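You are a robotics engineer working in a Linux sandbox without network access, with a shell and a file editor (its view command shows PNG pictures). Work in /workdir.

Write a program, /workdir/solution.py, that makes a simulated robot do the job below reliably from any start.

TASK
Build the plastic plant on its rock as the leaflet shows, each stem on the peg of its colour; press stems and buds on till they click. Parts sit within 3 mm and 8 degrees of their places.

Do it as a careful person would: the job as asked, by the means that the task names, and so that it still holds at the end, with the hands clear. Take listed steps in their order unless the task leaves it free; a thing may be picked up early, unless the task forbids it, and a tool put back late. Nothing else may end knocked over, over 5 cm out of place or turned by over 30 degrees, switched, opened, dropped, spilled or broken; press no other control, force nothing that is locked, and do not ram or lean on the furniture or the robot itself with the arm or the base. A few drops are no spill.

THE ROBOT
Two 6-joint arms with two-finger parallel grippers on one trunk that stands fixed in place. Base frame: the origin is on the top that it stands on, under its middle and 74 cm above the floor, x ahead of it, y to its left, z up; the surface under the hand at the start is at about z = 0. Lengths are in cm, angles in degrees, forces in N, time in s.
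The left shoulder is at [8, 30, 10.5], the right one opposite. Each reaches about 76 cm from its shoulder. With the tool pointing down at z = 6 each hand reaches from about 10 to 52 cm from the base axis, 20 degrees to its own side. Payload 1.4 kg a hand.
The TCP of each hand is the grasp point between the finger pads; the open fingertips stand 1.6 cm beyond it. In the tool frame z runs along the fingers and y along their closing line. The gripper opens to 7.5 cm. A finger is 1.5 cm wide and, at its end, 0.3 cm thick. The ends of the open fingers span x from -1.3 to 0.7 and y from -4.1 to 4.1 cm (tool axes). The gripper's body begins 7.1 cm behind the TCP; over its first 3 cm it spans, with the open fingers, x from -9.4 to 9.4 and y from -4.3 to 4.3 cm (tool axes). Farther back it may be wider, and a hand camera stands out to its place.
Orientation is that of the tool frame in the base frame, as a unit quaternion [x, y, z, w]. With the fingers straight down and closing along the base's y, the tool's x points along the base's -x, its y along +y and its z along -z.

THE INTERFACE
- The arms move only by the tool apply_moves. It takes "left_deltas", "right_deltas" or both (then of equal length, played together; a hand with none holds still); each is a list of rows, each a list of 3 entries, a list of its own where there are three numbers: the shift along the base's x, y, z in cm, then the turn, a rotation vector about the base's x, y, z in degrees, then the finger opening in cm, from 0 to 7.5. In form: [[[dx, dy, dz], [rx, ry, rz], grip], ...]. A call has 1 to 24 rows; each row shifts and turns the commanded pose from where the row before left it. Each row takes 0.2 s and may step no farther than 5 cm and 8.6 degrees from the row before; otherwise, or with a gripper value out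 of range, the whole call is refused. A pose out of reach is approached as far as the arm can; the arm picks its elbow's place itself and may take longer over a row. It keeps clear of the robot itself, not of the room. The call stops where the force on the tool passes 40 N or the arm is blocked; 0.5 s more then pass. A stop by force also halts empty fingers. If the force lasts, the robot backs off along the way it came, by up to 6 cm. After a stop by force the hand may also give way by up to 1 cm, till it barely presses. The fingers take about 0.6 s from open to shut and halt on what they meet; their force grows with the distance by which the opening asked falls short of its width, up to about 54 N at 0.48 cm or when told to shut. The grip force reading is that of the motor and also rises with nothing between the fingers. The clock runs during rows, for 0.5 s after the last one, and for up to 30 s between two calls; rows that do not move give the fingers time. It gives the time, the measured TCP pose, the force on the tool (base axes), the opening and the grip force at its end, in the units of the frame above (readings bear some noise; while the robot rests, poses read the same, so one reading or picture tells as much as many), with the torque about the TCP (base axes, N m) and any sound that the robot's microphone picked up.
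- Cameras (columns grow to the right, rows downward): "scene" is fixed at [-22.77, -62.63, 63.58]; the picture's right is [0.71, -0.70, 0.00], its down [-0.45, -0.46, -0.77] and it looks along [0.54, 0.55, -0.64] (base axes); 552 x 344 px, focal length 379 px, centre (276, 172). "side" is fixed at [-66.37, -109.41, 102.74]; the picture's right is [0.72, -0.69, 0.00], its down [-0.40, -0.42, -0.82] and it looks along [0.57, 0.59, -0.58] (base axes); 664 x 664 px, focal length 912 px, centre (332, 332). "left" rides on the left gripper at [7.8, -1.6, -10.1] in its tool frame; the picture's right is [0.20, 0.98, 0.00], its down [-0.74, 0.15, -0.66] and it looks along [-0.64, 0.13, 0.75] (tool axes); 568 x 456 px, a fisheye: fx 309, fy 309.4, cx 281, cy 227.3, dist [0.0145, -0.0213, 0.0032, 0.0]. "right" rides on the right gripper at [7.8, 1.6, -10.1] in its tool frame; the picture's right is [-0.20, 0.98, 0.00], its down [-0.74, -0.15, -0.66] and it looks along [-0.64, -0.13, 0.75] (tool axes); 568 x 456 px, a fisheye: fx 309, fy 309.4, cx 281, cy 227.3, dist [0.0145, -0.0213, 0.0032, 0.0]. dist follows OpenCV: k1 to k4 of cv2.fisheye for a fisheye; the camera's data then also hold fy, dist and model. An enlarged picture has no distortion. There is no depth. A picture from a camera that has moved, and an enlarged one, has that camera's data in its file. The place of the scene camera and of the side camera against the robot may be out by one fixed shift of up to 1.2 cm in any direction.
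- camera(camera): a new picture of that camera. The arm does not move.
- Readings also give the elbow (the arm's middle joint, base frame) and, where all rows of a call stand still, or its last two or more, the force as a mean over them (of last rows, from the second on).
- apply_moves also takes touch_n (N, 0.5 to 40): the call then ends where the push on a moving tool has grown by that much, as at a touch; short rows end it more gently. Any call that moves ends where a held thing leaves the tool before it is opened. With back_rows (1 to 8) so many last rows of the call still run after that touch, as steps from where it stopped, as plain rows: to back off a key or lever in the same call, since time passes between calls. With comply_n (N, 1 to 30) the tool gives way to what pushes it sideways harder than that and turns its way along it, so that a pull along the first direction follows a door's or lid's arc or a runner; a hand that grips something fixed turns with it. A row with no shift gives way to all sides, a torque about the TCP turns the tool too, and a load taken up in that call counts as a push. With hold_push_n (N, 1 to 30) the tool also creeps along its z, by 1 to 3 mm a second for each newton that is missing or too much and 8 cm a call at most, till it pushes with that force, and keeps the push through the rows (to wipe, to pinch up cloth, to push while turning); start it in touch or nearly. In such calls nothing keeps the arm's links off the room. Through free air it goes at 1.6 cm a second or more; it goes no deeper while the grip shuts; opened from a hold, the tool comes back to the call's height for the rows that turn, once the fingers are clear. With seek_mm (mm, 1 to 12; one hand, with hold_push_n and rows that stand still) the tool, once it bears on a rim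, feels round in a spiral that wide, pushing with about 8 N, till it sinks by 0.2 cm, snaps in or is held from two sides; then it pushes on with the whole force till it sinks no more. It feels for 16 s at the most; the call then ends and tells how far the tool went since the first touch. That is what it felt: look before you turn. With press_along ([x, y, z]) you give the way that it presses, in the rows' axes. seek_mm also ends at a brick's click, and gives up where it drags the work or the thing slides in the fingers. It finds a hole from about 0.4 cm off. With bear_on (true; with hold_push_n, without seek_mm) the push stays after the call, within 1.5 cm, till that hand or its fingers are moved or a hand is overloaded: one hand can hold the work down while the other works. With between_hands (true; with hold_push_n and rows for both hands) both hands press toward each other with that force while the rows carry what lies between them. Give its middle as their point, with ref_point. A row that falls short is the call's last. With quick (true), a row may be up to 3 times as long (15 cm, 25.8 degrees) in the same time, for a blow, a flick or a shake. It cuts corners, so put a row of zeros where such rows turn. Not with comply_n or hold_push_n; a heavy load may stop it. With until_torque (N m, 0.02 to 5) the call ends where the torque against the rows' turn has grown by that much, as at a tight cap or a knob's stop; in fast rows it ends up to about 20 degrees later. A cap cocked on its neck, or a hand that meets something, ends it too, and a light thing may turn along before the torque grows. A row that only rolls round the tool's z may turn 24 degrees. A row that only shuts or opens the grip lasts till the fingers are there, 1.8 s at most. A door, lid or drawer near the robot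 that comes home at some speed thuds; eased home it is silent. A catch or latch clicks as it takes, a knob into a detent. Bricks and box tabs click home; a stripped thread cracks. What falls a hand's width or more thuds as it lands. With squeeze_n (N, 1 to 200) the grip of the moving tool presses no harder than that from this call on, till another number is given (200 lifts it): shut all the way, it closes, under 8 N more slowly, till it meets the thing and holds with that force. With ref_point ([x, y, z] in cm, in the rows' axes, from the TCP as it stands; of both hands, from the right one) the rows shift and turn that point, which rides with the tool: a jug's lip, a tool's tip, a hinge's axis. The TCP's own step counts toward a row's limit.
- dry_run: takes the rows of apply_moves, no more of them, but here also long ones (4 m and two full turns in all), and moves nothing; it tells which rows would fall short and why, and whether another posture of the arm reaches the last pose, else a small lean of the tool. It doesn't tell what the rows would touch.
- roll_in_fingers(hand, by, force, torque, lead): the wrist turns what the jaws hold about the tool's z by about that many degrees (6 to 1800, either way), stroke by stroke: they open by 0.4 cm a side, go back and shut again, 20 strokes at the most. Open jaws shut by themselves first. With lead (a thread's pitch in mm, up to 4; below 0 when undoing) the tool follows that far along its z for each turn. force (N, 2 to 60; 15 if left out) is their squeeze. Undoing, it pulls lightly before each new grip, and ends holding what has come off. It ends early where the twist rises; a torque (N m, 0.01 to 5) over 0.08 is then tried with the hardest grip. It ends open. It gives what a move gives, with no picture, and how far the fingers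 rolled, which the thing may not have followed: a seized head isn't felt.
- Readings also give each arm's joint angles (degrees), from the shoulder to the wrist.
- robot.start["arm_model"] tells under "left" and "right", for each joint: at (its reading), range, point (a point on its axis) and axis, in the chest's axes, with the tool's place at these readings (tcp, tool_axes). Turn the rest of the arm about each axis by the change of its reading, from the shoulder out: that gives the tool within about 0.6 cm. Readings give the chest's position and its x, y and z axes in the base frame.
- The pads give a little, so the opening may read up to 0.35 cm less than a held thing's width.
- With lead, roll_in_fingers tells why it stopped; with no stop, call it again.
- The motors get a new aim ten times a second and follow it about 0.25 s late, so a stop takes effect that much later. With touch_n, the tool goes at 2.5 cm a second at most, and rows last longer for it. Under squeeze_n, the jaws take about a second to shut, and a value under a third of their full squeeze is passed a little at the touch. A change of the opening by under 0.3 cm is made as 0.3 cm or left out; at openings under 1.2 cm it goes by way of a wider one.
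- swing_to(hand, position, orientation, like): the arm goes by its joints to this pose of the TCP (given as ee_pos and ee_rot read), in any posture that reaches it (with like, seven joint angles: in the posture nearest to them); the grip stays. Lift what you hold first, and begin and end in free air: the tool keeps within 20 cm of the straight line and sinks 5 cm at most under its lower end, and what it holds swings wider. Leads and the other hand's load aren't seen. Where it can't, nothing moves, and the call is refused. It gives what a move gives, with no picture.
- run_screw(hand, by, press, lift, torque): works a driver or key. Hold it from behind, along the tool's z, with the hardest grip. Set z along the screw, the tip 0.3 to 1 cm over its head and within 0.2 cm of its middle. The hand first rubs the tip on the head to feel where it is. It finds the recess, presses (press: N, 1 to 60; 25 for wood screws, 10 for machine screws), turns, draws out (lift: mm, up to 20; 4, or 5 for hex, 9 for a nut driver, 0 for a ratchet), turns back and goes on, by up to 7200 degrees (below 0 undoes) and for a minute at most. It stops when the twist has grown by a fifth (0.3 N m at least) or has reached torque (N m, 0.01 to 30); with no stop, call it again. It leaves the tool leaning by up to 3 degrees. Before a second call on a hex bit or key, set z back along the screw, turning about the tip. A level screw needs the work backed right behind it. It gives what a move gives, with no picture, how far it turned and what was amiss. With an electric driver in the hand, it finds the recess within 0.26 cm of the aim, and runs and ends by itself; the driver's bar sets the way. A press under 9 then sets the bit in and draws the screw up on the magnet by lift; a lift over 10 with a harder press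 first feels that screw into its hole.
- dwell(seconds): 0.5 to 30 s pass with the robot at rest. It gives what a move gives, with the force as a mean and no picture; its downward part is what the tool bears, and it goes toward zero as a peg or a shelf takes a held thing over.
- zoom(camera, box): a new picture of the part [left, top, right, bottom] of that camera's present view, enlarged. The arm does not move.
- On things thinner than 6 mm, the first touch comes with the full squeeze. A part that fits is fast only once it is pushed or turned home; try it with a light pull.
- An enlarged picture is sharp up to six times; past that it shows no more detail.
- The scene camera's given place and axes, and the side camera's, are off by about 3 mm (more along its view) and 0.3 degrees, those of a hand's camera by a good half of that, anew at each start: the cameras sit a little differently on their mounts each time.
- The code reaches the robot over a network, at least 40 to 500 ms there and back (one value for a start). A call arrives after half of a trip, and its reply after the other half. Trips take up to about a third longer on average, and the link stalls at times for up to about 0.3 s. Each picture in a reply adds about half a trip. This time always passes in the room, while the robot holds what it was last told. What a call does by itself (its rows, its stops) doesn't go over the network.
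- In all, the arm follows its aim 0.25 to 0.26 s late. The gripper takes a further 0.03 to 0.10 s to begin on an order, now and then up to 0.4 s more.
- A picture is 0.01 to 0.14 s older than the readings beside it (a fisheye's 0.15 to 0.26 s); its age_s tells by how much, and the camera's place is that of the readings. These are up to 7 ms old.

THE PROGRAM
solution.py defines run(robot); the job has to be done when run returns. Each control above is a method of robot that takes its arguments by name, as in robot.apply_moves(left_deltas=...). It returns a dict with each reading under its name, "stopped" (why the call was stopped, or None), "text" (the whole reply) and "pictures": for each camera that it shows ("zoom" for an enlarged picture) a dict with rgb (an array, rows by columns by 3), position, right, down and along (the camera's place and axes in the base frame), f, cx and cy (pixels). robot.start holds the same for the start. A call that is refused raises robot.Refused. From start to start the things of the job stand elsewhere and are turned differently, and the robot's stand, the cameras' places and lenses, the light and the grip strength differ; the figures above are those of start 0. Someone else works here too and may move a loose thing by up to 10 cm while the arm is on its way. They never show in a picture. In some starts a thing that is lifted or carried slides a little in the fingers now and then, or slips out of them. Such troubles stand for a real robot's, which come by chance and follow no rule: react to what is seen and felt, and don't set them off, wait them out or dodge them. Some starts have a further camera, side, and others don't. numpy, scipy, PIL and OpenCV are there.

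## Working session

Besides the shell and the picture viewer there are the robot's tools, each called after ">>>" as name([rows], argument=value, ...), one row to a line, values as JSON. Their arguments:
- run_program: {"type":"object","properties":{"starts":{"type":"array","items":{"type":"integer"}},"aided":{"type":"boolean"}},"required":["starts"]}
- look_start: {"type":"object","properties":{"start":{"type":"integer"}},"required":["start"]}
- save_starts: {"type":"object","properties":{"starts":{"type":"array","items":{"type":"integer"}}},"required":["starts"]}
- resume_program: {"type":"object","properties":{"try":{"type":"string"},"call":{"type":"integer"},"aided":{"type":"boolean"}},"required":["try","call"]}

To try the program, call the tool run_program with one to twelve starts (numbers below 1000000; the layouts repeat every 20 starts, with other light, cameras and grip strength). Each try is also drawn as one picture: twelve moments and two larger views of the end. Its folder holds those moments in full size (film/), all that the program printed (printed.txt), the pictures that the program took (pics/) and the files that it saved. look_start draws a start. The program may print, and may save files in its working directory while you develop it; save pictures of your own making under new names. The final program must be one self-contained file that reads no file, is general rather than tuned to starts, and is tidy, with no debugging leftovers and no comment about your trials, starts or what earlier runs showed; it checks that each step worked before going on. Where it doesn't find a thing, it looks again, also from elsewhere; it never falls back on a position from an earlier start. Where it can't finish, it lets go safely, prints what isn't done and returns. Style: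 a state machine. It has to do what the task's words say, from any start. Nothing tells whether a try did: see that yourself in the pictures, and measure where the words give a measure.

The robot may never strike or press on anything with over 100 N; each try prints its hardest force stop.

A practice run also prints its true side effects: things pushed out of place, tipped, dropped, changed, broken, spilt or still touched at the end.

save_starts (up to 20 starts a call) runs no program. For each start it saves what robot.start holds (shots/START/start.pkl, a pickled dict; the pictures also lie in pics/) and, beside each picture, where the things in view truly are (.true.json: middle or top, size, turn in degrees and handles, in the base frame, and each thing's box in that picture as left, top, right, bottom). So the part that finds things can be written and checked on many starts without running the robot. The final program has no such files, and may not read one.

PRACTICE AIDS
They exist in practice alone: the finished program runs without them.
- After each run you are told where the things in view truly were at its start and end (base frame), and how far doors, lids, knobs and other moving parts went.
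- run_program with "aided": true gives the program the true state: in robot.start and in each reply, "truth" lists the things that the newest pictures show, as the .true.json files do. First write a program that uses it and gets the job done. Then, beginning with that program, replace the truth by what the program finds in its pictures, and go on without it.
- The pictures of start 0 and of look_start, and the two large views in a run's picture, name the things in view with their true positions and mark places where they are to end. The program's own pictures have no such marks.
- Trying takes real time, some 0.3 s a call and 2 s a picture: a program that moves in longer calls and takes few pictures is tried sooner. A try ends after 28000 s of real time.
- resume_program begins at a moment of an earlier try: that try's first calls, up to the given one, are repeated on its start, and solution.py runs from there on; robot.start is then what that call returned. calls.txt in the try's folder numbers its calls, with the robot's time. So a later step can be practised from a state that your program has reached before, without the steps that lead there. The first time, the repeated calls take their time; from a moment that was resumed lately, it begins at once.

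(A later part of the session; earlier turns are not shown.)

```bash
cd /workdir; cat src/b_vision.py src/c_arm.py
```

```text
# --------------------------------------------------------------------------------------------
# Pictures

def sample(image, pixels):
    """Bilinear look-up; zero outside the picture."""
    flat = pixels.reshape(-1, 2).astype(np.float32)
    padded = np.concatenate([flat, np.zeros((-len(flat) % 1024, 2), np.float32)])
    values = cv2.remap(image, padded.reshape(-1, 1024, 2), None, cv2.INTER_LINEAR)
    depth = image.shape[2:]
    return values.reshape((-1,) + depth)[:len(flat)].reshape(pixels.shape[:-1] + depth)


def ramp(value, low, high):
    return np.clip((value - low) / (high - low), 0, 1)


def blur(image, sigma):
    return cv2.GaussianBlur(image, (0, 0), sigma)


class Lens:
    """A camera's place and projection."""

    def __init__(self, picture, pose):
        self.pose = pose
        self.f = np.array([picture["f"], picture.get("fy", picture["f"])], float)
        self.centre = np.array([picture["cx"], picture["cy"]], float)
        self.bend = picture["dist"] if picture.get("model") == "fisheye" else None
        self.size = np.array(picture["rgb"].shape[1::-1])

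    def stretch(self, angle):
        return 1 + sum(k * angle ** (2 * i + 2) for i, k in enumerate(self.bend))

    def project(self, points):
        local = (np.asarray(points, float) - self.pose.p) @ self.pose.R
        if self.bend is None:
            return self.centre + self.f * local[..., :2] / np.maximum(local[..., 2:], 0.5)
        angle = np.arctan2(norm(local[..., :2], axis=-1, keepdims=True), local[..., 2:])
        return self.centre + self.f * unit(local[..., :2]) * angle * self.stretch(np.minimum(angle, 1.3))

    def ray(self, pixels):
        flat = (np.asarray(pixels, float) - self.centre) / self.f
        if self.bend is None:
            return unit(np.concatenate([flat, np.ones_like(flat[..., :1])], -1) @ self.pose.R.T)
        radius = angle = norm(flat, axis=-1, keepdims=True)
        for _ in range(5):
            angle = radius / self.stretch(angle)
        return np.concatenate([unit(flat) * np.sin(angle), np.cos(angle)], -1) @ self.pose.R.T

    def scale(self, point):
        """Pixels per cm at this point."""
        across = unit(np.cross(point - self.pose.p, self.pose.R[:, 1]))
        return norm(self.project(point + 0.1 * across) - self.project(point)) / 0.1

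    def shows(self, pixels, margin=4):
        return ((pixels > margin) & (pixels < self.size - 1 - margin)).all(-1)


def picture_pose(picture):
    return Pose(picture["position"], np.array([picture[k] for k in ("right", "down", "along")]).T)


class View(Lens):
    """A picture with its camera, and the colours and edges in it."""

    def __init__(self, picture, pose):
        super().__init__(picture, pose)
        smooth = blur(picture["rgb"].astype(np.float32), 0.8)
        self.hsv = cv2.cvtColor(smooth / 255, cv2.COLOR_RGB2HSV)
        self.log = np.log(smooth + 25)
        self.grain = max(0.04, 3.5 * np.median(norm(self.log[:, 2:] - self.log[:, :-2], axis=-1)))
        self.tints = {}
        self.covered = np.zeros(self.size[::-1], np.uint8)
        if self.bend is not None:
            self.covered[:] = 255
            cv2.circle(self.covered, tuple(int(c) for c in self.centre), int(0.97 * self.f[0]), 0, -1)

    def tint(self, colour):
        """How much each pixel looks like a part of this colour, from 0 to 1."""
        if colour not in self.tints:
            hue, saturation, value = cv2.split(self.hsv)
            if colour == "black":
                like = ramp(value, 0.38, 0.24) * ramp(saturation * value, 0.09, 0.05)
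            elif colour == "white":
                like = ramp(value, 0.25, 0.4) * ramp(saturation, 0.26, 0.16)
            else:
                middle, width = HUES[colour]
                least = 0.2 if colour in ("green", "teal", "purple") else 0.33
                like = (ramp(abs(wrap(hue - middle)), width + 3, width - 3)
                        * ramp(saturation, least, least + 0.2) * ramp(value, 0.03, 0.08))
            self.tints[colour] = like.astype(np.float32)
        return self.tints[colour]

    def border(self, colour, pixels, normals):
        """How much each place looks like the border of a part, the normal pointing out of it."""
        outward = sample(self.log, pixels + 1.2 * normals) - sample(self.log, pixels - 1.2 * normals)
        step = norm(outward, axis=-1)
        edge = step ** 2 / (step ** 2 + self.grain ** 2) * (0.6 + 0.4 * ramp(step, 0, 0.6))
        tint = self.tint(colour)
        inside, outside = sample(tint, pixels - 2 * normals), sample(tint, pixels + 2 * normals)
        if colour == "white":
            return edge * (0.1 + 0.9 * inside)
        if colour == "black":
            return edge * (0.05 + 0.95 * inside) * (0.25 + 0.75 * ramp(outward.mean(-1), 0, 0.06))
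        return edge * (0.05 * (1 - outside) + 0.95 * inside * (1 - 0.9 * outside))

    def silhouette(self, shape, pose):
        """The filled silhouette, and the corner numbers that each edge of a piece runs between."""
        pixels = self.project(pose @ shape.corners).astype(np.float32)
        mask = np.zeros(self.size[::-1], np.uint8)
        edges = []
        for first, end in zip(shape.starts, shape.starts[1:]):
            hull = cv2.convexHull(pixels[first:end], returnPoints=False)[:, 0] + first
            cv2.fillConvexPoly(mask, np.round(pixels[hull] * 16).astype(np.int32), 255, 8, 4)
            edges.append(np.c_[hull, np.roll(hull, -1)])
        return mask, np.concatenate(edges), pixels

    def cover(self, shape, pose):
        """Marks the part of the picture that this shape hides from later fits."""
        self.covered |= cv2.dilate(self.silhouette(shape, pose)[0], np.ones((7, 7)))

    def bares(self, points):
        """The share of these points that lies in the picture and is not hidden."""
        pixels = self.project(points)
        return (self.shows(pixels) & (sample(self.covered, pixels) < 100)).mean()

    def outline(self, shape, pose, hidden=None, spacing=3.0):
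        """Points on the visible outline (in the shape's frame) and their normals in the picture."""
        mask, edges, pixels = self.silhouette(shape, pose)
        runs = pixels[edges[:, 1]] - pixels[edges[:, 0]]
        lengths = norm(runs, axis=1)
        ends = np.cumsum(lengths)
        marks = np.arange(spacing / 2, ends[-1], max(spacing, ends[-1] / 1500))
        which = np.searchsorted(ends, marks)
        share = ((ends[which] - marks) / lengths[which])[:, None]
        points = shape.corners[edges[which, 0]] * share + shape.corners[edges[which, 1]] * (1 - share)
        normals = unit(runs[which] @ [[0, -1], [1, 0]])
        pixels = self.project(pose @ points)
        free = self.shows(pixels) & (sample(mask, pixels + 2 * normals) < 100)
        free &= sample(self.covered, pixels) < 100
        if hidden is not None:
            free &= sample(self.silhouette(hidden, pose)[0], pixels) < 100
        return points[free], normals[free]


@dataclass
class Match:
    pose: Pose
    quality: float  # share of the outline that the picture bears out


def shortlist(view, shape, colour, guesses, reach, hidden, count):
    """Slides each guess over the picture; returns the poses where the outline fits best."""
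    scale = view.scale(guesses[0].p)
    cell = max(1.0, 0.07 * scale)
    gx, gy = cv2.Sobel(view.log, -1, 1, 0) / 4, cv2.Sobel(view.log, -1, 0, 1) / 4
    xx, yy, xy = (gx * gx).sum(-1), (gy * gy).sum(-1), (gx * gy).sum(-1)
    tint = view.tint(colour)
    weight = cv2.dilate(tint, np.ones((5, 5))) / (xx + yy + view.grain ** 2)
    contrast = 0.5 if colour == "white" else 3.0
    features = np.dstack([(xx - yy) * weight, 2 * xy * weight,
                          cv2.Sobel(tint, -1, 1, 0) * contrast / 4, cv2.Sobel(tint, -1, 0, 1) * contrast / 4])
    features = blur(cv2.resize(features.astype(np.float32), None, fx=1 / cell, fy=1 / cell,
                               interpolation=cv2.INTER_AREA), 1.0)
    span = int(reach * scale / cell) + 1
    padded = cv2.copyMakeBorder(features, span, span + 2, span, span + 2, cv2.BORDER_CONSTANT)
    shifts = np.stack(np.meshgrid(*[np.arange(-span, span + 1)] * 2), -1)
    nearness = 1 - 0.25 * (norm(shifts, axis=-1) / span) ** 2
    found = []
    for guess in guesses:
        points, normals = view.outline(shape, guess, hidden)
        if len(points) < 8:
            continue
        cells = np.round((view.project(guess @ points) + 0.5) / cell - 0.5).astype(int)
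        (left, top), (width, height) = cells.min(0), np.ptp(cells, axis=0) + 1
        nx, ny = normals.T
        template = np.zeros((height, width, 4), np.float32)
        np.add.at(template, (cells[:, 1] - top, cells[:, 0] - left),
                  np.c_[nx * nx - ny * ny, 2 * nx * ny, -nx, -ny] / len(points))
        window = padded[top:top + height + 2 * span, left:left + width + 2 * span]
        score = cv2.matchTemplate(window, template, cv2.TM_CCORR) * nearness
        for _ in range(2):
            _, best, _, spot = cv2.minMaxLoc(score)
            cv2.circle(score, spot, 4, 0, -1)
            middle = guess @ points.mean(0)
            moved = view.ray(view.project(middle) + shifts[spot[1], spot[0]] * cell)
            found.append((best, guess.shifted(view.pose.p + moved * norm(middle - view.pose.p) - middle)))
    return [pose for _, pose in sorted(found, key=lambda entry: -entry[0])[:count]]


def refine(view, shape, colour, guess, spread, hidden):
    """Pulls the outline onto the borders near it. spread: the guess's doubt in cm and degrees."""
    stiffness = np.diag(np.repeat(spread, 3) ** -2.0)
    pose, moved, quality = guess, np.zeros(6), 0.0
    for sigma in np.geomspace(max(1.5, 0.09 * view.scale(guess.p)), 1.2, 4):
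        points, normals = view.outline(shape, pose, hidden)
        if len(points) < 8:
            return Match(guess, 0.0)
        probes = np.linspace(-2.5 * sigma, 2.5 * sigma, int(4 * sigma) + 7)
        window = np.exp(-0.5 * (probes / sigma) ** 2) * (probes[1] - probes[0])
        for _ in range(5):
            world = pose @ points
            pixels = view.project(world)
            pull = np.stack([((view.project(world + 0.01 * e) - pixels) * normals).sum(1) / 0.01
                             for e in np.eye(3)], 1)
            jacobian = np.c_[pull, np.radians(np.cross(world - pose.p, pull))]
            evidence = view.border(colour, pixels[:, None] + probes[:, None] * normals[:, None],
                                   normals[:, None])
            votes = evidence ** 2 * window
            total = votes.sum(1) + 1e-9
            weights = total / (total + 0.15) / (2 * sigma) ** 2
            step = 1.3 * np.linalg.solve(jacobian.T * weights @ jacobian + stiffness,
                                         jacobian.T * weights @ (votes @ probes / total) - stiffness @ moved)
            moved += step
            pose = pose.turned(rotation(step[3:])).shifted(step[:3])
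        quality = ramp(evidence[:, abs(probes) < 1.6].max(1), 0.08, 0.4).mean()
    return Match(pose, float(quality))


def match(view, shape, colour, guesses, reach, spread=(0.7, 3.0), hidden=None, tries=3):
    """The best fit of a shape within reach (cm across the view) of any of the guessed poses."""
    matches = [refine(view, shape, colour, pose, spread, hidden)
               for pose in shortlist(view, shape, colour, guesses, reach, hidden, tries)]
    return max(matches, key=lambda m: m.quality, default=Match(guesses[0], 0.0))


def spun(pose, span, step=4.0):
    """The pose turned about its own axis by every step within the span."""
    return [pose.turned(rotation(pose.axis * a)) for a in np.arange(-span / 2, span / 2 + 0.1, step)]


def rocked(view, pose, span, step=1.5):
    """The pose turned about the line of sight by every step within the span."""
    sight = unit(pose.p - view.pose.p)
    return [pose.turned(rotation(sight * a)) for a in np.arange(-span / 2, span / 2 + 0.1, step)]


# --------------------------------------------------------------------------------------------
# The arms

SHOULDER, ELBOW, WRIST_PITCH, WRIST_YAW = 1, 2, 3, 4
JOINT_LIMITS = np.array([[-148, 173], [-88, 118], [2, 175], [-88, 88], [2, 178], [-118, 118]], float)
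DEAD_BAND = np.array([0.45, 0.12, 1.05, 0.95, 0.78, 0.8])  # by this a moving joint trails its aim
LOAD_BAND = np.array([0.0162, 0.0125, 0.0118, 0.0066])     # the shoulder by more, per cm that
                                                           # elbow, wrist, hand and TCP stand out
JOINT_STIFFNESS = np.radians([80, 80, 80, 10, 10, 10])     # N m per degree
SHAKE = np.r_[np.linspace(4, 1.4, 8) * np.resize([1, -1], 8), 0]  # in dead bands
UPPER_ARM, FOREARM, WRIST_LINK = 26.4, np.array([24.5, 0, 6.0]), 7.4
WRIST_TO_TCP = np.array([4.4, 0, 16.63])
FLANGE = turn(1, 90)


class Trouble(Exception):
    """A step did not go as it should."""


class NoWay(Trouble):
    """A pose cannot be reached; nothing has moved."""


class Arm:
    """Kinematics and state of one arm. joints = motor readings + learned zero offsets."""

    def __init__(self, side, reading):
        self.side = side
        self.sign = 1 if side == "right" else -1
        self.base = np.array(reading["chest position"]) + [6.0, -30.0 * self.sign, 0.0]
        self.offsets = np.zeros(6)
        self.slack = np.full(6, 0.15)  # where a shaken joint comes to rest, from its aim
        self.read(reading)
        self.aim = self.motors.copy()
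        self.opening = min(7.5, self.width)
        self.picture = reading["pictures"][side]
        self.mount = self.tool.inverse() @ picture_pose(self.picture)

    def read(self, reading):
        tool = Pose(reading[self.side + "_ee_pos"],
                    Rotation.from_quat(reading[self.side + "_ee_rot"]).as_matrix())
        self.motors = self.inverse(tool)[0]
        self.angles = list(reading[self.side + "_joint angles"])
        self.width = reading[self.side + "_gripper_width"]
        self.force = np.array(reading.get(self.side + "_mean force", reading[self.side + "_force"]))

    @property
    def joints(self):
        return self.motors + self.offsets

    @property
    def tool(self):
        return self.forward(self.joints)

    def chain(self, q):
        """The tool's pose, and a point on each joint's axis with that axis."""
        plane = turn(2, self.sign * q[0])
        shoulder = self.base + plane @ [2.0, 0, 0]
        elbow = shoulder + plane @ turn(1, q[1]) @ [0, 0, UPPER_ARM]
        wrist = elbow + plane @ turn(1, q[1] + q[2] - 90) @ FOREARM
        link = plane @ turn(1, q[1] + q[2] + q[3] - 90)
        hand = wrist + link[:, 0] * WRIST_LINK
        yawed = link @ turn(2, self.sign * (90 - q[4]))
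        R = yawed @ turn(0, self.sign * q[5]) @ FLANGE
        axes = [self.sign * UP, *[plane[:, 1]] * 3, -self.sign * link[:, 2], self.sign * yawed[:, 0]]
        return (Pose(hand + R @ WRIST_TO_TCP, R),
                np.array([self.base, shoulder, elbow, wrist, hand, hand]), np.array(axes))

    def forward(self, q):
        return self.chain(q)[0]

    def jacobian(self, q, point=None):
        """Shift of a point that rides with the tool, and the tool's turn, per degree of each joint."""
        tool, places, axes = self.chain(q)
        return np.r_[np.radians(np.cross(axes, (tool.p if point is None else point) - places)).T, axes.T]

    def inverse(self, tool):
        """Joint angles for a pose of the tool, and the cosine of the elbow's bend."""
        hand = tool.p - tool.R @ WRIST_TO_TCP - self.base
        heading = bearing(hand)
        R = turn(2, -heading) @ tool.R @ FLANGE.T
        pitch = bearing([R[0, 0], -R[2, 0]])
        R = turn(1, -pitch) @ R
        yaw = bearing(R[:, 0])
        roll = bearing((turn(2, -yaw) @ R)[1:, 1])
        out = norm(hand[:2]) - 2.0 - WRIST_LINK * np.cos(np.radians(pitch))
        rise = hand[2] + WRIST_LINK * np.sin(np.radians(pitch))
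        fore = norm(FOREARM)
        cosine = (out ** 2 + rise ** 2 - UPPER_ARM ** 2 - fore ** 2) / (2 * UPPER_ARM * fore)
        bend = np.arccos(np.clip(cosine, -1, 1))
        shoulder = bearing([rise, out]) - bearing([UPPER_ARM + fore * np.cos(bend), fore * np.sin(bend)])
        elbow = np.degrees(bend) + bearing(FOREARM[::2])
        return np.array([self.sign * heading, shoulder, elbow, pitch - shoulder - elbow + 90,
                         90 - self.sign * yaw, self.sign * roll]), cosine

    def solve(self, tool, margin=3.0):
        """Joint angles for a pose of the tool; None where it is out of reach."""
        q, cosine = self.inverse(tool)
        motors = q - self.offsets
        within = (motors > JOINT_LIMITS[:, 0] + margin) & (motors < JOINT_LIMITS[:, 1] - margin)
        return q if abs(cosine) < 0.97 - 0.007 * margin and within.all() else None

    def posture(self, heading, distance, height, pitch):
        """Joint angles with the TCP so far from the arm's base, the heading counted inward."""
        heading *= self.sign
        place = self.base * [1, 1, 0] + turn(2, heading) @ [distance, 0, height]
        q = self.inverse(Pose(place, leaning(heading, pitch)))[0]
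        return np.clip(q, *(JOINT_LIMITS + [3, -3]).T + self.offsets)

    def overlooking(self, point):
        """Joint angles at which the camera looks down on a point."""
        way = (point - self.base)[:2]
        return self.posture(self.sign * bearing(way), np.clip(norm(way) - 14, 16, 36), 22, 15)

    def raised(self, q, height):
        """The joint angles at which the shoulder alone has lifted the tool by about this much."""
        return q + np.eye(6)[SHOULDER] * height / self.jacobian(q)[2, SHOULDER]

    def split(self, point, shift):
        """Splits a shift of a point on the tool: turns of wrist pitch, wrist yaw and shoulder,
        and the shift that each of them makes."""
        columns = self.jacobian(self.joints, point)[:3, [WRIST_PITCH, WRIST_YAW, SHOULDER]]
        turns = np.linalg.solve(columns, shift)
        return turns, (columns * turns).T

    def lens(self):
        return Lens(self.picture, self.tool @ self.mount)

    def dead_band(self, q):
        tool, places, axes = self.chain(q)
        levers = (np.r_[places[2:5], [tool.p]] - places[SHOULDER]) @ np.cross(axes[SHOULDER], UP)
        return DEAD_BAND + np.eye(6)[SHOULDER] * abs(LOAD_BAND @ levers)

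    def aims_along(self, waypoints, stride):
        """Motor aims, row by row, that lead through these joint angles in spite of the friction.

        The last aim lies in the middle of the dead bands, where the joints do not creep.
        """
        here, lead, aims = self.motors, np.zeros(6), []
        for q in waypoints:
            goal = q - self.offsets
            way = goal - here
            lead = np.clip(lead + way / 0.15, -1, 1)
            rows = int(max(norm(self.forward(goal).p - self.forward(here).p) / stride,
                           abs(way).sum() / 7.0)) + 1
            aims += [q + lead * self.dead_band(q) for q in np.linspace(here, goal, rows + 1)[1:]]
            here = goal
        return aims + [aims[-1]] * 3 + [here]

    def in_steps(self, aims):
        """The same aims with others put in wherever a row would be too long."""
        steps, last = [], self.aim
        for aim in aims:
            a, b = self.forward(last), self.forward(aim)
            count = int(max(norm(b.p - a.p) / 4.5, norm(rotation_vector(b.R @ a.R.T)) / 8.0)) + 1
            steps += [last + (aim - last) * k / count for k in range(1, count + 1)]
            last = aim
        return steps

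    def rows_for(self, aims):
        """Rows for apply_moves that lead from the present aim through these."""
        poses = [self.forward(aim) for aim in [self.aim] + aims]
        return [[(b.p - a.p).tolist(), rotation_vector(b.R @ a.R.T).tolist(), self.opening]
                for a, b in zip(poses, poses[1:])]


class Rig:
    """The robot: both arms and their cameras."""

    def __init__(self, robot):
        self.robot = robot
        self.arms = [Arm(side, robot.start) for side in ("left", "right")]
        self.clicked = False

    def other(self, arm):
        return self.arms[arm is self.arms[0]]

    def listen(self, reply):
        self.clicked |= "snap" in reply["text"] or "click" in reply["text"]
        return reply

    def take_in(self, arm, reply, aim):
        """Notes the readings after a move to this aim."""
        self.listen(reply)
        for each in self.arms:
            each.read(reply)
        arm.aim = arm.motors.copy() if reply["stopped"] else aim
        if reply["stopped"]:
            raise Trouble("the arm was stopped: " + str(reply["stopped"]))

    def send(self, arm, aims, rest=0, **options):
        """Plays rows of motor aims, then rests for some rows."""
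        aims = arm.in_steps(aims)
        aims += [aims[-1]] * rest
        for first in range(0, len(aims), 24):
            chunk = aims[first:first + 24]
            reply = self.robot.apply_moves(**options, **{arm.side + "_deltas": arm.rows_for(chunk)})
            self.take_in(arm, reply, chunk[-1])
            if "out of reach" in reply["text"]:
                self.settle(arm)
                raise Trouble("the %s arm fell short of its aim" % arm.side)

    def settle(self, arm):
        """Commands the very pose that the arm has, since rows that fall short shift all later ones."""
        pose = arm.forward(arm.motors)
        self.take_in(arm, self.robot.swing_to(
            hand=arm.side, position=pose.p.tolist(), like=arm.angles,
            orientation=Rotation.from_matrix(pose.R).as_quat().tolist()), arm.motors.copy())

    def move(self, arm, path):
        """Moves through these joint angles."""
        self.send(arm, arm.aims_along(path, 3.0))

    def glide(self, arm, goal, stride=1.0):
        """Moves the tool along a straight line."""
        start = arm.tool
        spin = rotation_vector(goal.R @ start.R.T)
        count = int(max(norm(goal.p - start.p) / stride, norm(spin) / 4)) + 1
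        path = [arm.solve(start.turned(rotation(spin * t)).shifted((goal.p - start.p) * t), 0.0)
                for t in np.arange(1, count + 1) / count]
        if any(q is None for q in path):
            raise NoWay("the pose is out of reach")
        self.move(arm, path)

    def steer(self, arm, point, goal, tolerance):
        """Turns the wrist till the shoulder alone would bring a point of the tool to the goal.

        A shake that dies away keeps the joints from sticking.
        """
        for _ in range(6):
            here = arm.tool @ point
            turns, shifts = arm.split(here, goal - here)
            moving = np.zeros(6, bool)
            moving[[WRIST_PITCH, WRIST_YAW]] = norm(shifts[:2], axis=1) > tolerance
            if not moving.any():
                return
            aim = arm.aim.copy()
            aim[moving] = (arm.motors - arm.slack)[moving] + turns[:2][moving[[WRIST_PITCH, WRIST_YAW]]]
            self.send(arm, [aim + moving * DEAD_BAND * share for share in SHAKE])
            arm.slack += 0.4 * moving * (np.clip(arm.motors - aim, -1, 1) - arm.slack)

    def nod(self, arm, q):
        """Turns the shoulder alone to its angle in q; the other joints keep their aims."""
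        shoulder = np.arange(6) == SHOULDER
        aims = arm.aims_along([np.where(shoulder, q, arm.joints)], 0.4)
        self.send(arm, [np.where(shoulder, aim, arm.aim) for aim in aims])

    def lower(self, arm, point, goal):
        """Brings a point of the tool down to the goal's height by the shoulder alone."""
        here = arm.tool @ point
        turns, shifts = arm.split(here, goal - here)
        if shifts[2, 2] < -0.08:
            self.nod(arm, arm.joints + turns[2])

    def descend(self, arm, goal, point, height, tolerance, short=0.0):
        """Comes down on a pose from this height, so that friction throws the tool off the least."""
        q = arm.solve(goal, 0.0)
        if q is None:
            raise NoWay("the pose is out of reach")
        self.glide(arm, arm.forward(arm.raised(q, height)))
        self.steer(arm, point, goal @ point, tolerance)
        self.lower(arm, point, goal @ point + UP * short)

    def press(self, arm, start, point, force, wiggle):
        """Pushes a point of the tool down with this force, keeping the tool as at start.

        wiggle: how far the wrist circles meanwhile, to free a part that is wedged.
        """
        goal = start.shifted(UP * min(0.0, arm.tool.p[2] - start.p[2]))
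        q, ahead = arm.solve(goal, 0.0), arm.solve(goal.shifted(-UP), 0.0)
        if q is None or ahead is None:
            raise NoWay("the pose is out of reach")
        torques = -np.degrees(arm.jacobian(q, goal @ point)[2]) * force / 100
        lead = np.clip((ahead - q) / 0.5, -1, 1) * arm.dead_band(q) * 0.7
        aim = q - arm.offsets + lead + torques / JOINT_STIFFNESS
        circle = [aim + wiggle * np.r_[0, 0, 0, np.cos(a), np.sin(a), np.sin(a)]
                  for a in np.arange(8) * np.pi / 4] if wiggle else []
        self.send(arm, [aim, *circle, aim], rest=2)

    def relax(self, arm):
        """Takes off whatever force the arm exerts."""
        self.send(arm, [(arm.aim + arm.motors) / 2, arm.motors], rest=1)
        self.send(arm, [arm.motors])

    def grip(self, arm, opening, squeeze=200):
        arm.opening = float(opening)
        self.send(arm, [arm.aim], rest=3, squeeze_n=squeeze)

    def look(self, arm, point=None, radius=None):
        """A picture from the hand's camera; enlarged to this radius round a point, if given."""
        if point is None:
            picture = self.listen(self.robot.camera(camera=arm.side))["pictures"][arm.side]
        else:
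            lens = arm.lens()
            half = np.clip(radius * lens.scale(point), 38, lens.size.min() / 2 - 1)
            middle = np.clip(lens.project(point), half, lens.size - half)
            box = [int(v) for v in np.r_[middle - half, middle + half]]
            picture = self.listen(self.robot.zoom(camera=arm.side, box=box))["pictures"]["zoom"]
        return View(picture, arm.tool @ arm.mount)
```

```bash
cd /workdir; ./b.sh src/f_job.py; cat dev/dbg.py; cat dev/resume.txt; cat dev/np4.py; cat dev/np3.py; cat dev/fake.py; cat dev/lg.py
```

```text
# ---------------- development only ----------------
import pickle, os, time
np.set_printoptions(precision=2,suppress=True,linewidth=200)
LOG=[]; VIEWS=[]; _n=[0]
def _draw(view,shape,pose,hidden,col):
    pts,_=view.outline(shape,pose,hidden,2.0)
    if len(pts):
        u=np.round(view.project(pose@pts)).astype(int); view.dbg[u[:,1],u[:,0]]=col
_vinit=View.__init__
def _vi(self,picture,pose):
    _vinit(self,picture,pose); self.dbg=picture['rgb'].copy(); _n[0]+=1; self.n=_n[0]
    self.meta={k:(v if k!='rgb' else v.shape) for k,v in picture.items()}
    VIEWS.append(dict(n=self.n,meta=self.meta,cam=(pose.p,pose.R)))
    os.makedirs('v',exist_ok=True); cv2.imwrite(f'v/raw_{self.n:03d}.png',picture['rgb'][...,::-1])
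View.__init__=_vi
_match=match
def match(view,shape,colour,guesses,reach,spread=(0.7,3.0),hidden=None,tries=3):
    m=_match(view,shape,colour,guesses,reach,spread,hidden,tries)
    _draw(view,shape,m.pose,hidden,(255,0,255) if colour not in('purple','pink','red') else (0,255,0))
    view.k=getattr(view,'k',0)+1
    if view.k<8: cv2.putText(view.dbg,f'{view.n} {colour} {m.quality:.2f}',(3,16*view.k),0,.55,(255,255,0),1)
    cv2.imwrite(f'v/fit_{view.n:03d}.jpg',view.dbg[...,::-1],[1,92])
    P=lambda p:(p.p,p.R)
    LOG.append(dict(n=view.n,meta=view.meta,cam=P(view.pose),colour=colour,pieces=shape.pieces if len(shape.pieces)<5 else None,guesses=[P(g) for g in guesses],reach=reach,spread=spread,hidden=hidden.pieces if hidden else None,pose=P(m.pose),q=m.quality))
    return m
_send=Rig.send
MOVES=[]; REP=[]
def _s(self,a,aims,rest=0,**o):
    b=(a.aim.copy(),a.motors.copy())
    try: _send(self,a,aims,rest,**o)
    finally: MOVES.append(dict(side=a.side,aim0=b[0],m0=b[1],aims=np.array(aims),aim=a.aim.copy(),m=a.motors.copy(),force=a.force.copy(),width=a.width,n=_n[0]))
_settle=Rig.settle
def _st(self,a):
    if abs(a.motors-a.aim).max()>1.2: note('astray',a.side,a.motors-a.aim)
    _settle(self,a)
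Rig.settle=_st
Rig.send=_s
_T=[0]; _NF=open(os.devnull,'w')
def note(*a): print(f'[{_T[0]:.0f} #{_n[0]}]',*a,file=_NF,flush=True)
import io
STATES=[]; _CALLS=[0]
_SHARED={**{'K'+k:v for k,v in KINDS.items()},**{'D'+k:v for k,v in DISCS.items()}}; _IDS={id(v):k for k,v in _SHARED.items()}
class _P(pickle.Pickler):
    def persistent_id(s,o):
        if id(o) in _IDS: return _IDS[id(o)]
        if type(o).__name__=='W': return 'robot'
        if isinstance(o,np.ndarray) and o.dtype==np.uint8 and o.ndim==3: return 'img%d,%d'%o.shape[:2]
    def reducer_override(s,o):
        if isinstance(o,type) and globals().get(o.__name__) is o and o.__module__==__name__: return eval,('__import__("builtins")._CLS["%s"]'%o.__name__,)
        return NotImplemented
def load_state(blob,robot=None):
    import builtins; builtins._CLS=globals()
    class U(pickle.Unpickler):
        def persistent_load(s,k): return robot if k=='robot' else np.zeros((*eval(k[3:]),3),np.uint8) if k[:3]=='img' else _SHARED[k]
    return U(io.BytesIO(blob)).load()
def _trace(name):
    f=getattr(Job,name)
    def g(self):
        note(name.upper(),*(self.steps[0] if self.steps and name in('approach',) else ()),*((self.arm.side,self.plan.part.pose.p,'pitch %.0f'%np.degrees(np.arcsin(-(swing(self.plan.part.pose.axis,UP)@self.plan.tool.R)[2,0])),'spot' if self.plan.spot else '') if name=='approach' else ()))
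        if name in('choose','carry','survey','release','recover','press','grasp'):
            b=io.BytesIO(); _P(b).dump(self); STATES.append((_CALLS[0],name,_n[0],b.getvalue())); note('call',_CALLS[0]) if name=='choose' else 0
        return f(self)
    setattr(Job,name,g)
if 'Job' in globals():
    for _s_ in State:
        if _s_.name!='DONE': _trace(_s_.name.lower())
_print=print; _NP=[0]
def print(*a,**k):
    _NP[0]+='file' not in k
    if 'file' in k or _NP[0]<6 or _NF.name==os.devnull or a[0].startswith(('not done','real')): _print(*a,**k)
    if 'file' not in k: _print(f'[{_T[0]:.0f} #{_n[0]}] !!',*a,file=_NF,flush=True)
_SKIP=('left_','right_','chest','t:')
def _wrap_robot(robot):
    am=robot.apply_moves
    def f(**kw):
        r=am(**kw); _T[0]=r['t']; REP.append({k:v for k,v in r.items() if k not in('pictures','text')}); ex=[l for l in r['text'].split('\n') if not(l.startswith(_SKIP) or 'joints allow' in l) and l.strip()]
        if ex or r['stopped']: note('   >>',r['stopped'],ex)
        return r
    class W:
        def __getattr__(s,k):
            _CALLS[0]+=k in('apply_moves','camera','zoom','swing_to')
            return f if k=='apply_moves' else getattr(robot,k)
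    return W()
_run=run
def run(robot):
    global _NF
    t=time.time(); _NF=open('log.txt','w')
    try:
        if robot.start.get('t',0)>1 or 'right_ee_pos' not in robot.start:
            d,call=open('/workdir/dev/resume.txt').read().split(); _CALLS[0]=int(call)
            c,name,_n[0],blob=[s for s in pickle.load(open(f'/workdir/runs/{d}/states.pkl','rb')) if s[0]==int(call)][-1]
            load_state(blob,_wrap_robot(robot)).run(State[name.upper()])
        else: _run(_wrap_robot(robot))
    finally:
        pickle.dump(STATES,open('states.pkl','wb'))
        pickle.dump(REP,open('rep.pkl','wb')); pickle.dump(LOG,open('fits.pkl','wb')); pickle.dump(MOVES,open('moves.pkl','wb')); pickle.dump(VIEWS,open('views.pkl','wb')); print('real time',round(time.time()-t),'cpu',round(time.process_time()))
# dropped rings at random places
from fake import *
for s in map(int,sys.argv[1:]):
  class R: start=pickle.load(open(f'/workdir/shots/{s%20}/start.pkl','rb'))
  rng=np.random.default_rng(s); rig=Fake(R); rig.legs=[]; sc=layout(s,rng); P=Planner(rig,sc)
  for a in rig.arms: P.park(a)
  for i,(stem,c) in enumerate(STEPS[:-3]):
    ps=[p for p in sc.loose if p.kind.colour==c]
    if not ps: sc.built[stem].append(KINDS[c]); continue
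    part=ps[0]
    if i in (4,9,12,16):
      for flip in (0,1):
        o=[]; t=time.time()
        while len(o)<8:
            g=Pose([rng.uniform(18,48),sc.rock.p[1]+rng.uniform(-22,22),.2+1.8*flip],turn(2,rng.uniform(0,360))@turn(1,180*flip))
            if sc.gaps(np.r_[g.p[:2],1.4][None],sc.posts(part)).min()<1: continue
            part.pose=g
            try: pl=P.plan([part],stem); o.append(f"{'' if P.spare else '!'}{'' if sc.verge<10 else 'V'}{pl.arm.side[0]}{angle_between(pl.tool.axis,-UP):.0f}{'*' if pl.spot else 'H' if pl.passed else ''}{'B' if sc.brush else ''}")
            except NoWay: o.append('NO(%.0f,%.0f)'%(g.p[0],g.p[1]-sc.rock.p[1]))
            sc.brush=0
        print(s,c,flip,round(time.time()-t),*o,flush=True)
    sc.loose.remove(part); sc.built[stem].append(KINDS[c])
# lying stems at random places
from fake import *
for s in map(int,sys.argv[1:]):
  class R: start=pickle.load(open(f'/workdir/shots/{s%20}/start.pkl','rb'))
  rng=np.random.default_rng(s); rig=Fake(R); rig.legs=[]; sc=layout(s,rng); P=Planner(rig,sc)
  for a in rig.arms: P.park(a)
  for stem in PLANT:
    part=[p for p in sc.loose if p.kind.colour==stem][0]; o=[]; t=time.time()
    while len(o)<10:
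        g=Pose([rng.uniform(12,46),sc.rock.p[1]+rng.uniform(-30,22),.7],turn(2,rng.uniform(0,360))@turn(1,92))
        sp=np.linspace(g.p,g.along(part.kind.height),8); sp[:,2]=1.4
        if sc.gaps(sp,sc.posts(part)).min()<.5: continue
        part.pose=g
        try: pl=P.plan([part],stem); o.append(f"{'' if P.spare else '!'}{'' if sc.verge<10 else 'V'}{pl.arm.side[0]}{angle_between(pl.tool.axis,-g.axis):.0f}{'*' if pl.spot else 'H' if pl.passed else ''}{'B' if sc.brush else ''}")
        except NoWay: o.append('NO(%.0f,%.0f,%.0f)'%(*g.p[:2],bearing(g.axis)))
    print(s,stem,round(time.time()-t),*o,flush=True); sc.loose.remove(part); sc.built[stem].append(KINDS[stem])
# offline planner check on the true layouts
import sys,pickle,json,glob,time,numpy as np
sys.path.insert(0,'/workdir')
import solution as S
from solution import *
np.set_printoptions(precision=1,suppress=True,linewidth=200)
def truth(s):
    T={}
    for f in glob.glob(f'/workdir/shots/{s%20}/**/*.true.json',recursive=True):
        for t in json.load(open(f))['things']: T[(t['name'],round(t['centre'][0]),round(t['centre'][1]))]=t
    return list(T.values())
def colour(t): return next((c for c in KINDS if c in t['name']),'rock')
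def layout(s,rng):
    sc=Scene(); T=truth(s); ry=[t for t in T if colour(t)=='rock'][0]['centre'][1]
    sc.rock=Pose([33,ry,ROCK_TOP],turn(2,-90))
    for t in T:
        c=colour(t)
        if c in('green','teal','red','yellow'): sc.loose.append(Part(KINDS[c],Pose([*t['centre'][:2],max(0,t['foot_top_z'][0])],turn(2,t['yaw']))))
    for c,y in(('brown',-16.7),('white',-24.7),('black',-32.7)): sc.loose.append(Part(KINDS[c],Pose([46,ry+y,.4])))
    for c,y in(('purple',-21.5),('pink',-28.5),('orange',-34.3)):
        g=resting(KINDS[c],np.array([40,ry+y,0.])); sc.loose.append(Part(KINDS[c],g[0] if rng.random()<.3 else g[rng.integers(1,49)]))
    P=np.array([p.middle for p in sc.loose]); sc.bounds=(P[:,0].max()+3.5,P[:,1].min(),P[:,1].max())
    return sc
class Fake(Rig):
    def settle(self,a): pass
    def move(self,a,p): a.motors=p[-1].copy(); a.width=a.opening; self.legs.append(len(p))
if __name__=='__main__':
  for s in map(int,sys.argv[1:]):
    class R: start=pickle.load(open(f'/workdir/shots/{s%20}/start.pkl','rb'))
    rig=Fake(R); rig.legs=[]; sc=layout(s,np.random.default_rng(s)); P=Planner(rig,sc); t0=time.time(); out=[]
    for a in rig.arms: P.park(a)
    for a in rig.arms:
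        for lo in LOOKOUTS:
            q=a.posture(*lo)
            if a.solve(a.forward(q),1.0) is None or P.route(a,q) is None: out.append(f'!lookout {a.side[0]}{lo}')
    for stem,c in STEPS:
      for rep in range(2):
        parts=[p for p in sc.loose if p.kind.colour==c]
        if not parts: out.append('NOPART '+c); sc.built[stem].append(KINDS[c]); break
        try: pl=P.plan(parts,stem)
        except Trouble: pl=None
        if not pl: out.append(f'NOPLAN {c}{[p.pose.p for p in parts]}'); sc.built[stem].append(KINDS[c]); break
        a=pl.arm; eye=rig.other(a); k=pl.part.kind; load=Part(k,pl.tool.inverse()@pl.part.pose)
        try:
            a.opening=k.opening; P.go(a,P.stand_off(a,pl.tool,k.opening)); sc.loose.remove(pl.part); a.opening=a.width=k.grip_width
            a.motors=a.solve(pl.tool.shifted(UP*3))
            if k.period and pl.part.pose.p[2]>.2: sc.vacant.append(pl.part.pose.p)
            if pl.spot:
                P.go(a,a.solve((pl.spot@load.pose.inverse()).shifted(UP*3)),load); sc.loose.append(Part(k,pl.spot)); out.append(f'shift[{c} {a.side[0]} {pl.part.pose.p[:2]}->{pl.spot.p[:2]}]'); P.park(a); continue
            q,w=P.placing(a,load,stem) or P.placing(a,load,stem,spare=-.3); eye.opening=7.5; h=P.hinders(a,load,w,stem); h and (P.park(a,load),out.append("H")); P.go(eye,w); P.go(a,a.raised(q,1.5),load)
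            th=np.degrees(np.arcsin(-a.forward(q).R[2,0])); ask=wrap(bearing(a.forward(q).R[:,1])-90-bearing(a.forward(q).p-a.base))
            out.append(f'{"" if P.spare else "!"}{c[:2]}{a.side[0].upper()}{th:.0f}/{ask:.0f}d{norm(eye.lens().pose.p-sc.spike(stem)[0].p):.0f}s{90-angle_between(eye.lens().pose.p-sc.spike(stem)[0].p,UP):.0f}')
            a.motors=a.solve(a.forward(q).shifted(-UP*2.5)); sc.built[stem].append(k); a.opening=a.width=k.opening
            so=P.stand_off(a,a.tool,k.opening); a.motors=so; P.park(a); P.park(eye)
        except Trouble as e: pickle.dump((rig,sc,P,a,load,pl,stem),open('/workdir/tmp/fail.pkl','wb')) if 0 else print('FAIL',a.side,a.tool.p,pl.part.pose.p,pl.tool.p,pl.tool.R[:,2],eye.tool.p,e); out.append(f"TROUBLE {c} line {e.__traceback__.tb_lineno} {e.__traceback__.tb_next.tb_frame.f_code.co_name}"); [setattr(x,'motors',x.posture(*PARKED)) for x in rig.arms]
        break
    print(s,round(time.time()-t0),'s legs',np.bincount(rig.legs),*out)
# compact per-step summary of logs: lg.py RUN [starts]
import sys,glob,re
for d in sorted(glob.glob(f'/workdir/runs/{int(sys.argv[1]):03d}_*'),key=lambda r:int(r.split('start')[1])):
    s=d.split('start')[1]
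    if sys.argv[2:] and s not in sys.argv[2:]: continue
    out=[]; cur=None
    for l in open(d+'/log.txt'):
        m=re.match(r'\[(\d+) #(\d+)\] (.*)',l)
        if not m: continue
        t,n,x=m.groups(); w=x.split()
        if w[0]=='APPROACH': out.append(f' | {w[2][:2]}>{w[1][:2]}{w[3][0].upper()}{x.split("pitch ")[1].split()[0]}{"*" if "spot" in x else ""}#{n} ')
        elif w[0]=='align': out.append('a')
        elif w[0]=='insert': out.append(f'i{w[2]} ')
        elif w[0]=='press': out.append('p')
        elif w[0]=="slid": out.append(f"v{w[1][0]} ")
        elif w[0]=='check': out.append(f'c{w[1]}' if float(w[1])<.6 else '')
        elif w[0]=='!!': out.append(f' <{x[3:48]} #{n}> ')
        elif w[0]=='SURVEY': out.append(' SURVEY')
        elif w[0]=='>>' and 'snap' not in x: out.append(f' <{x[:90]}> ')
    print(s,''.join(out),'\n')cat: dev/resume.txt: No such file or directory
```

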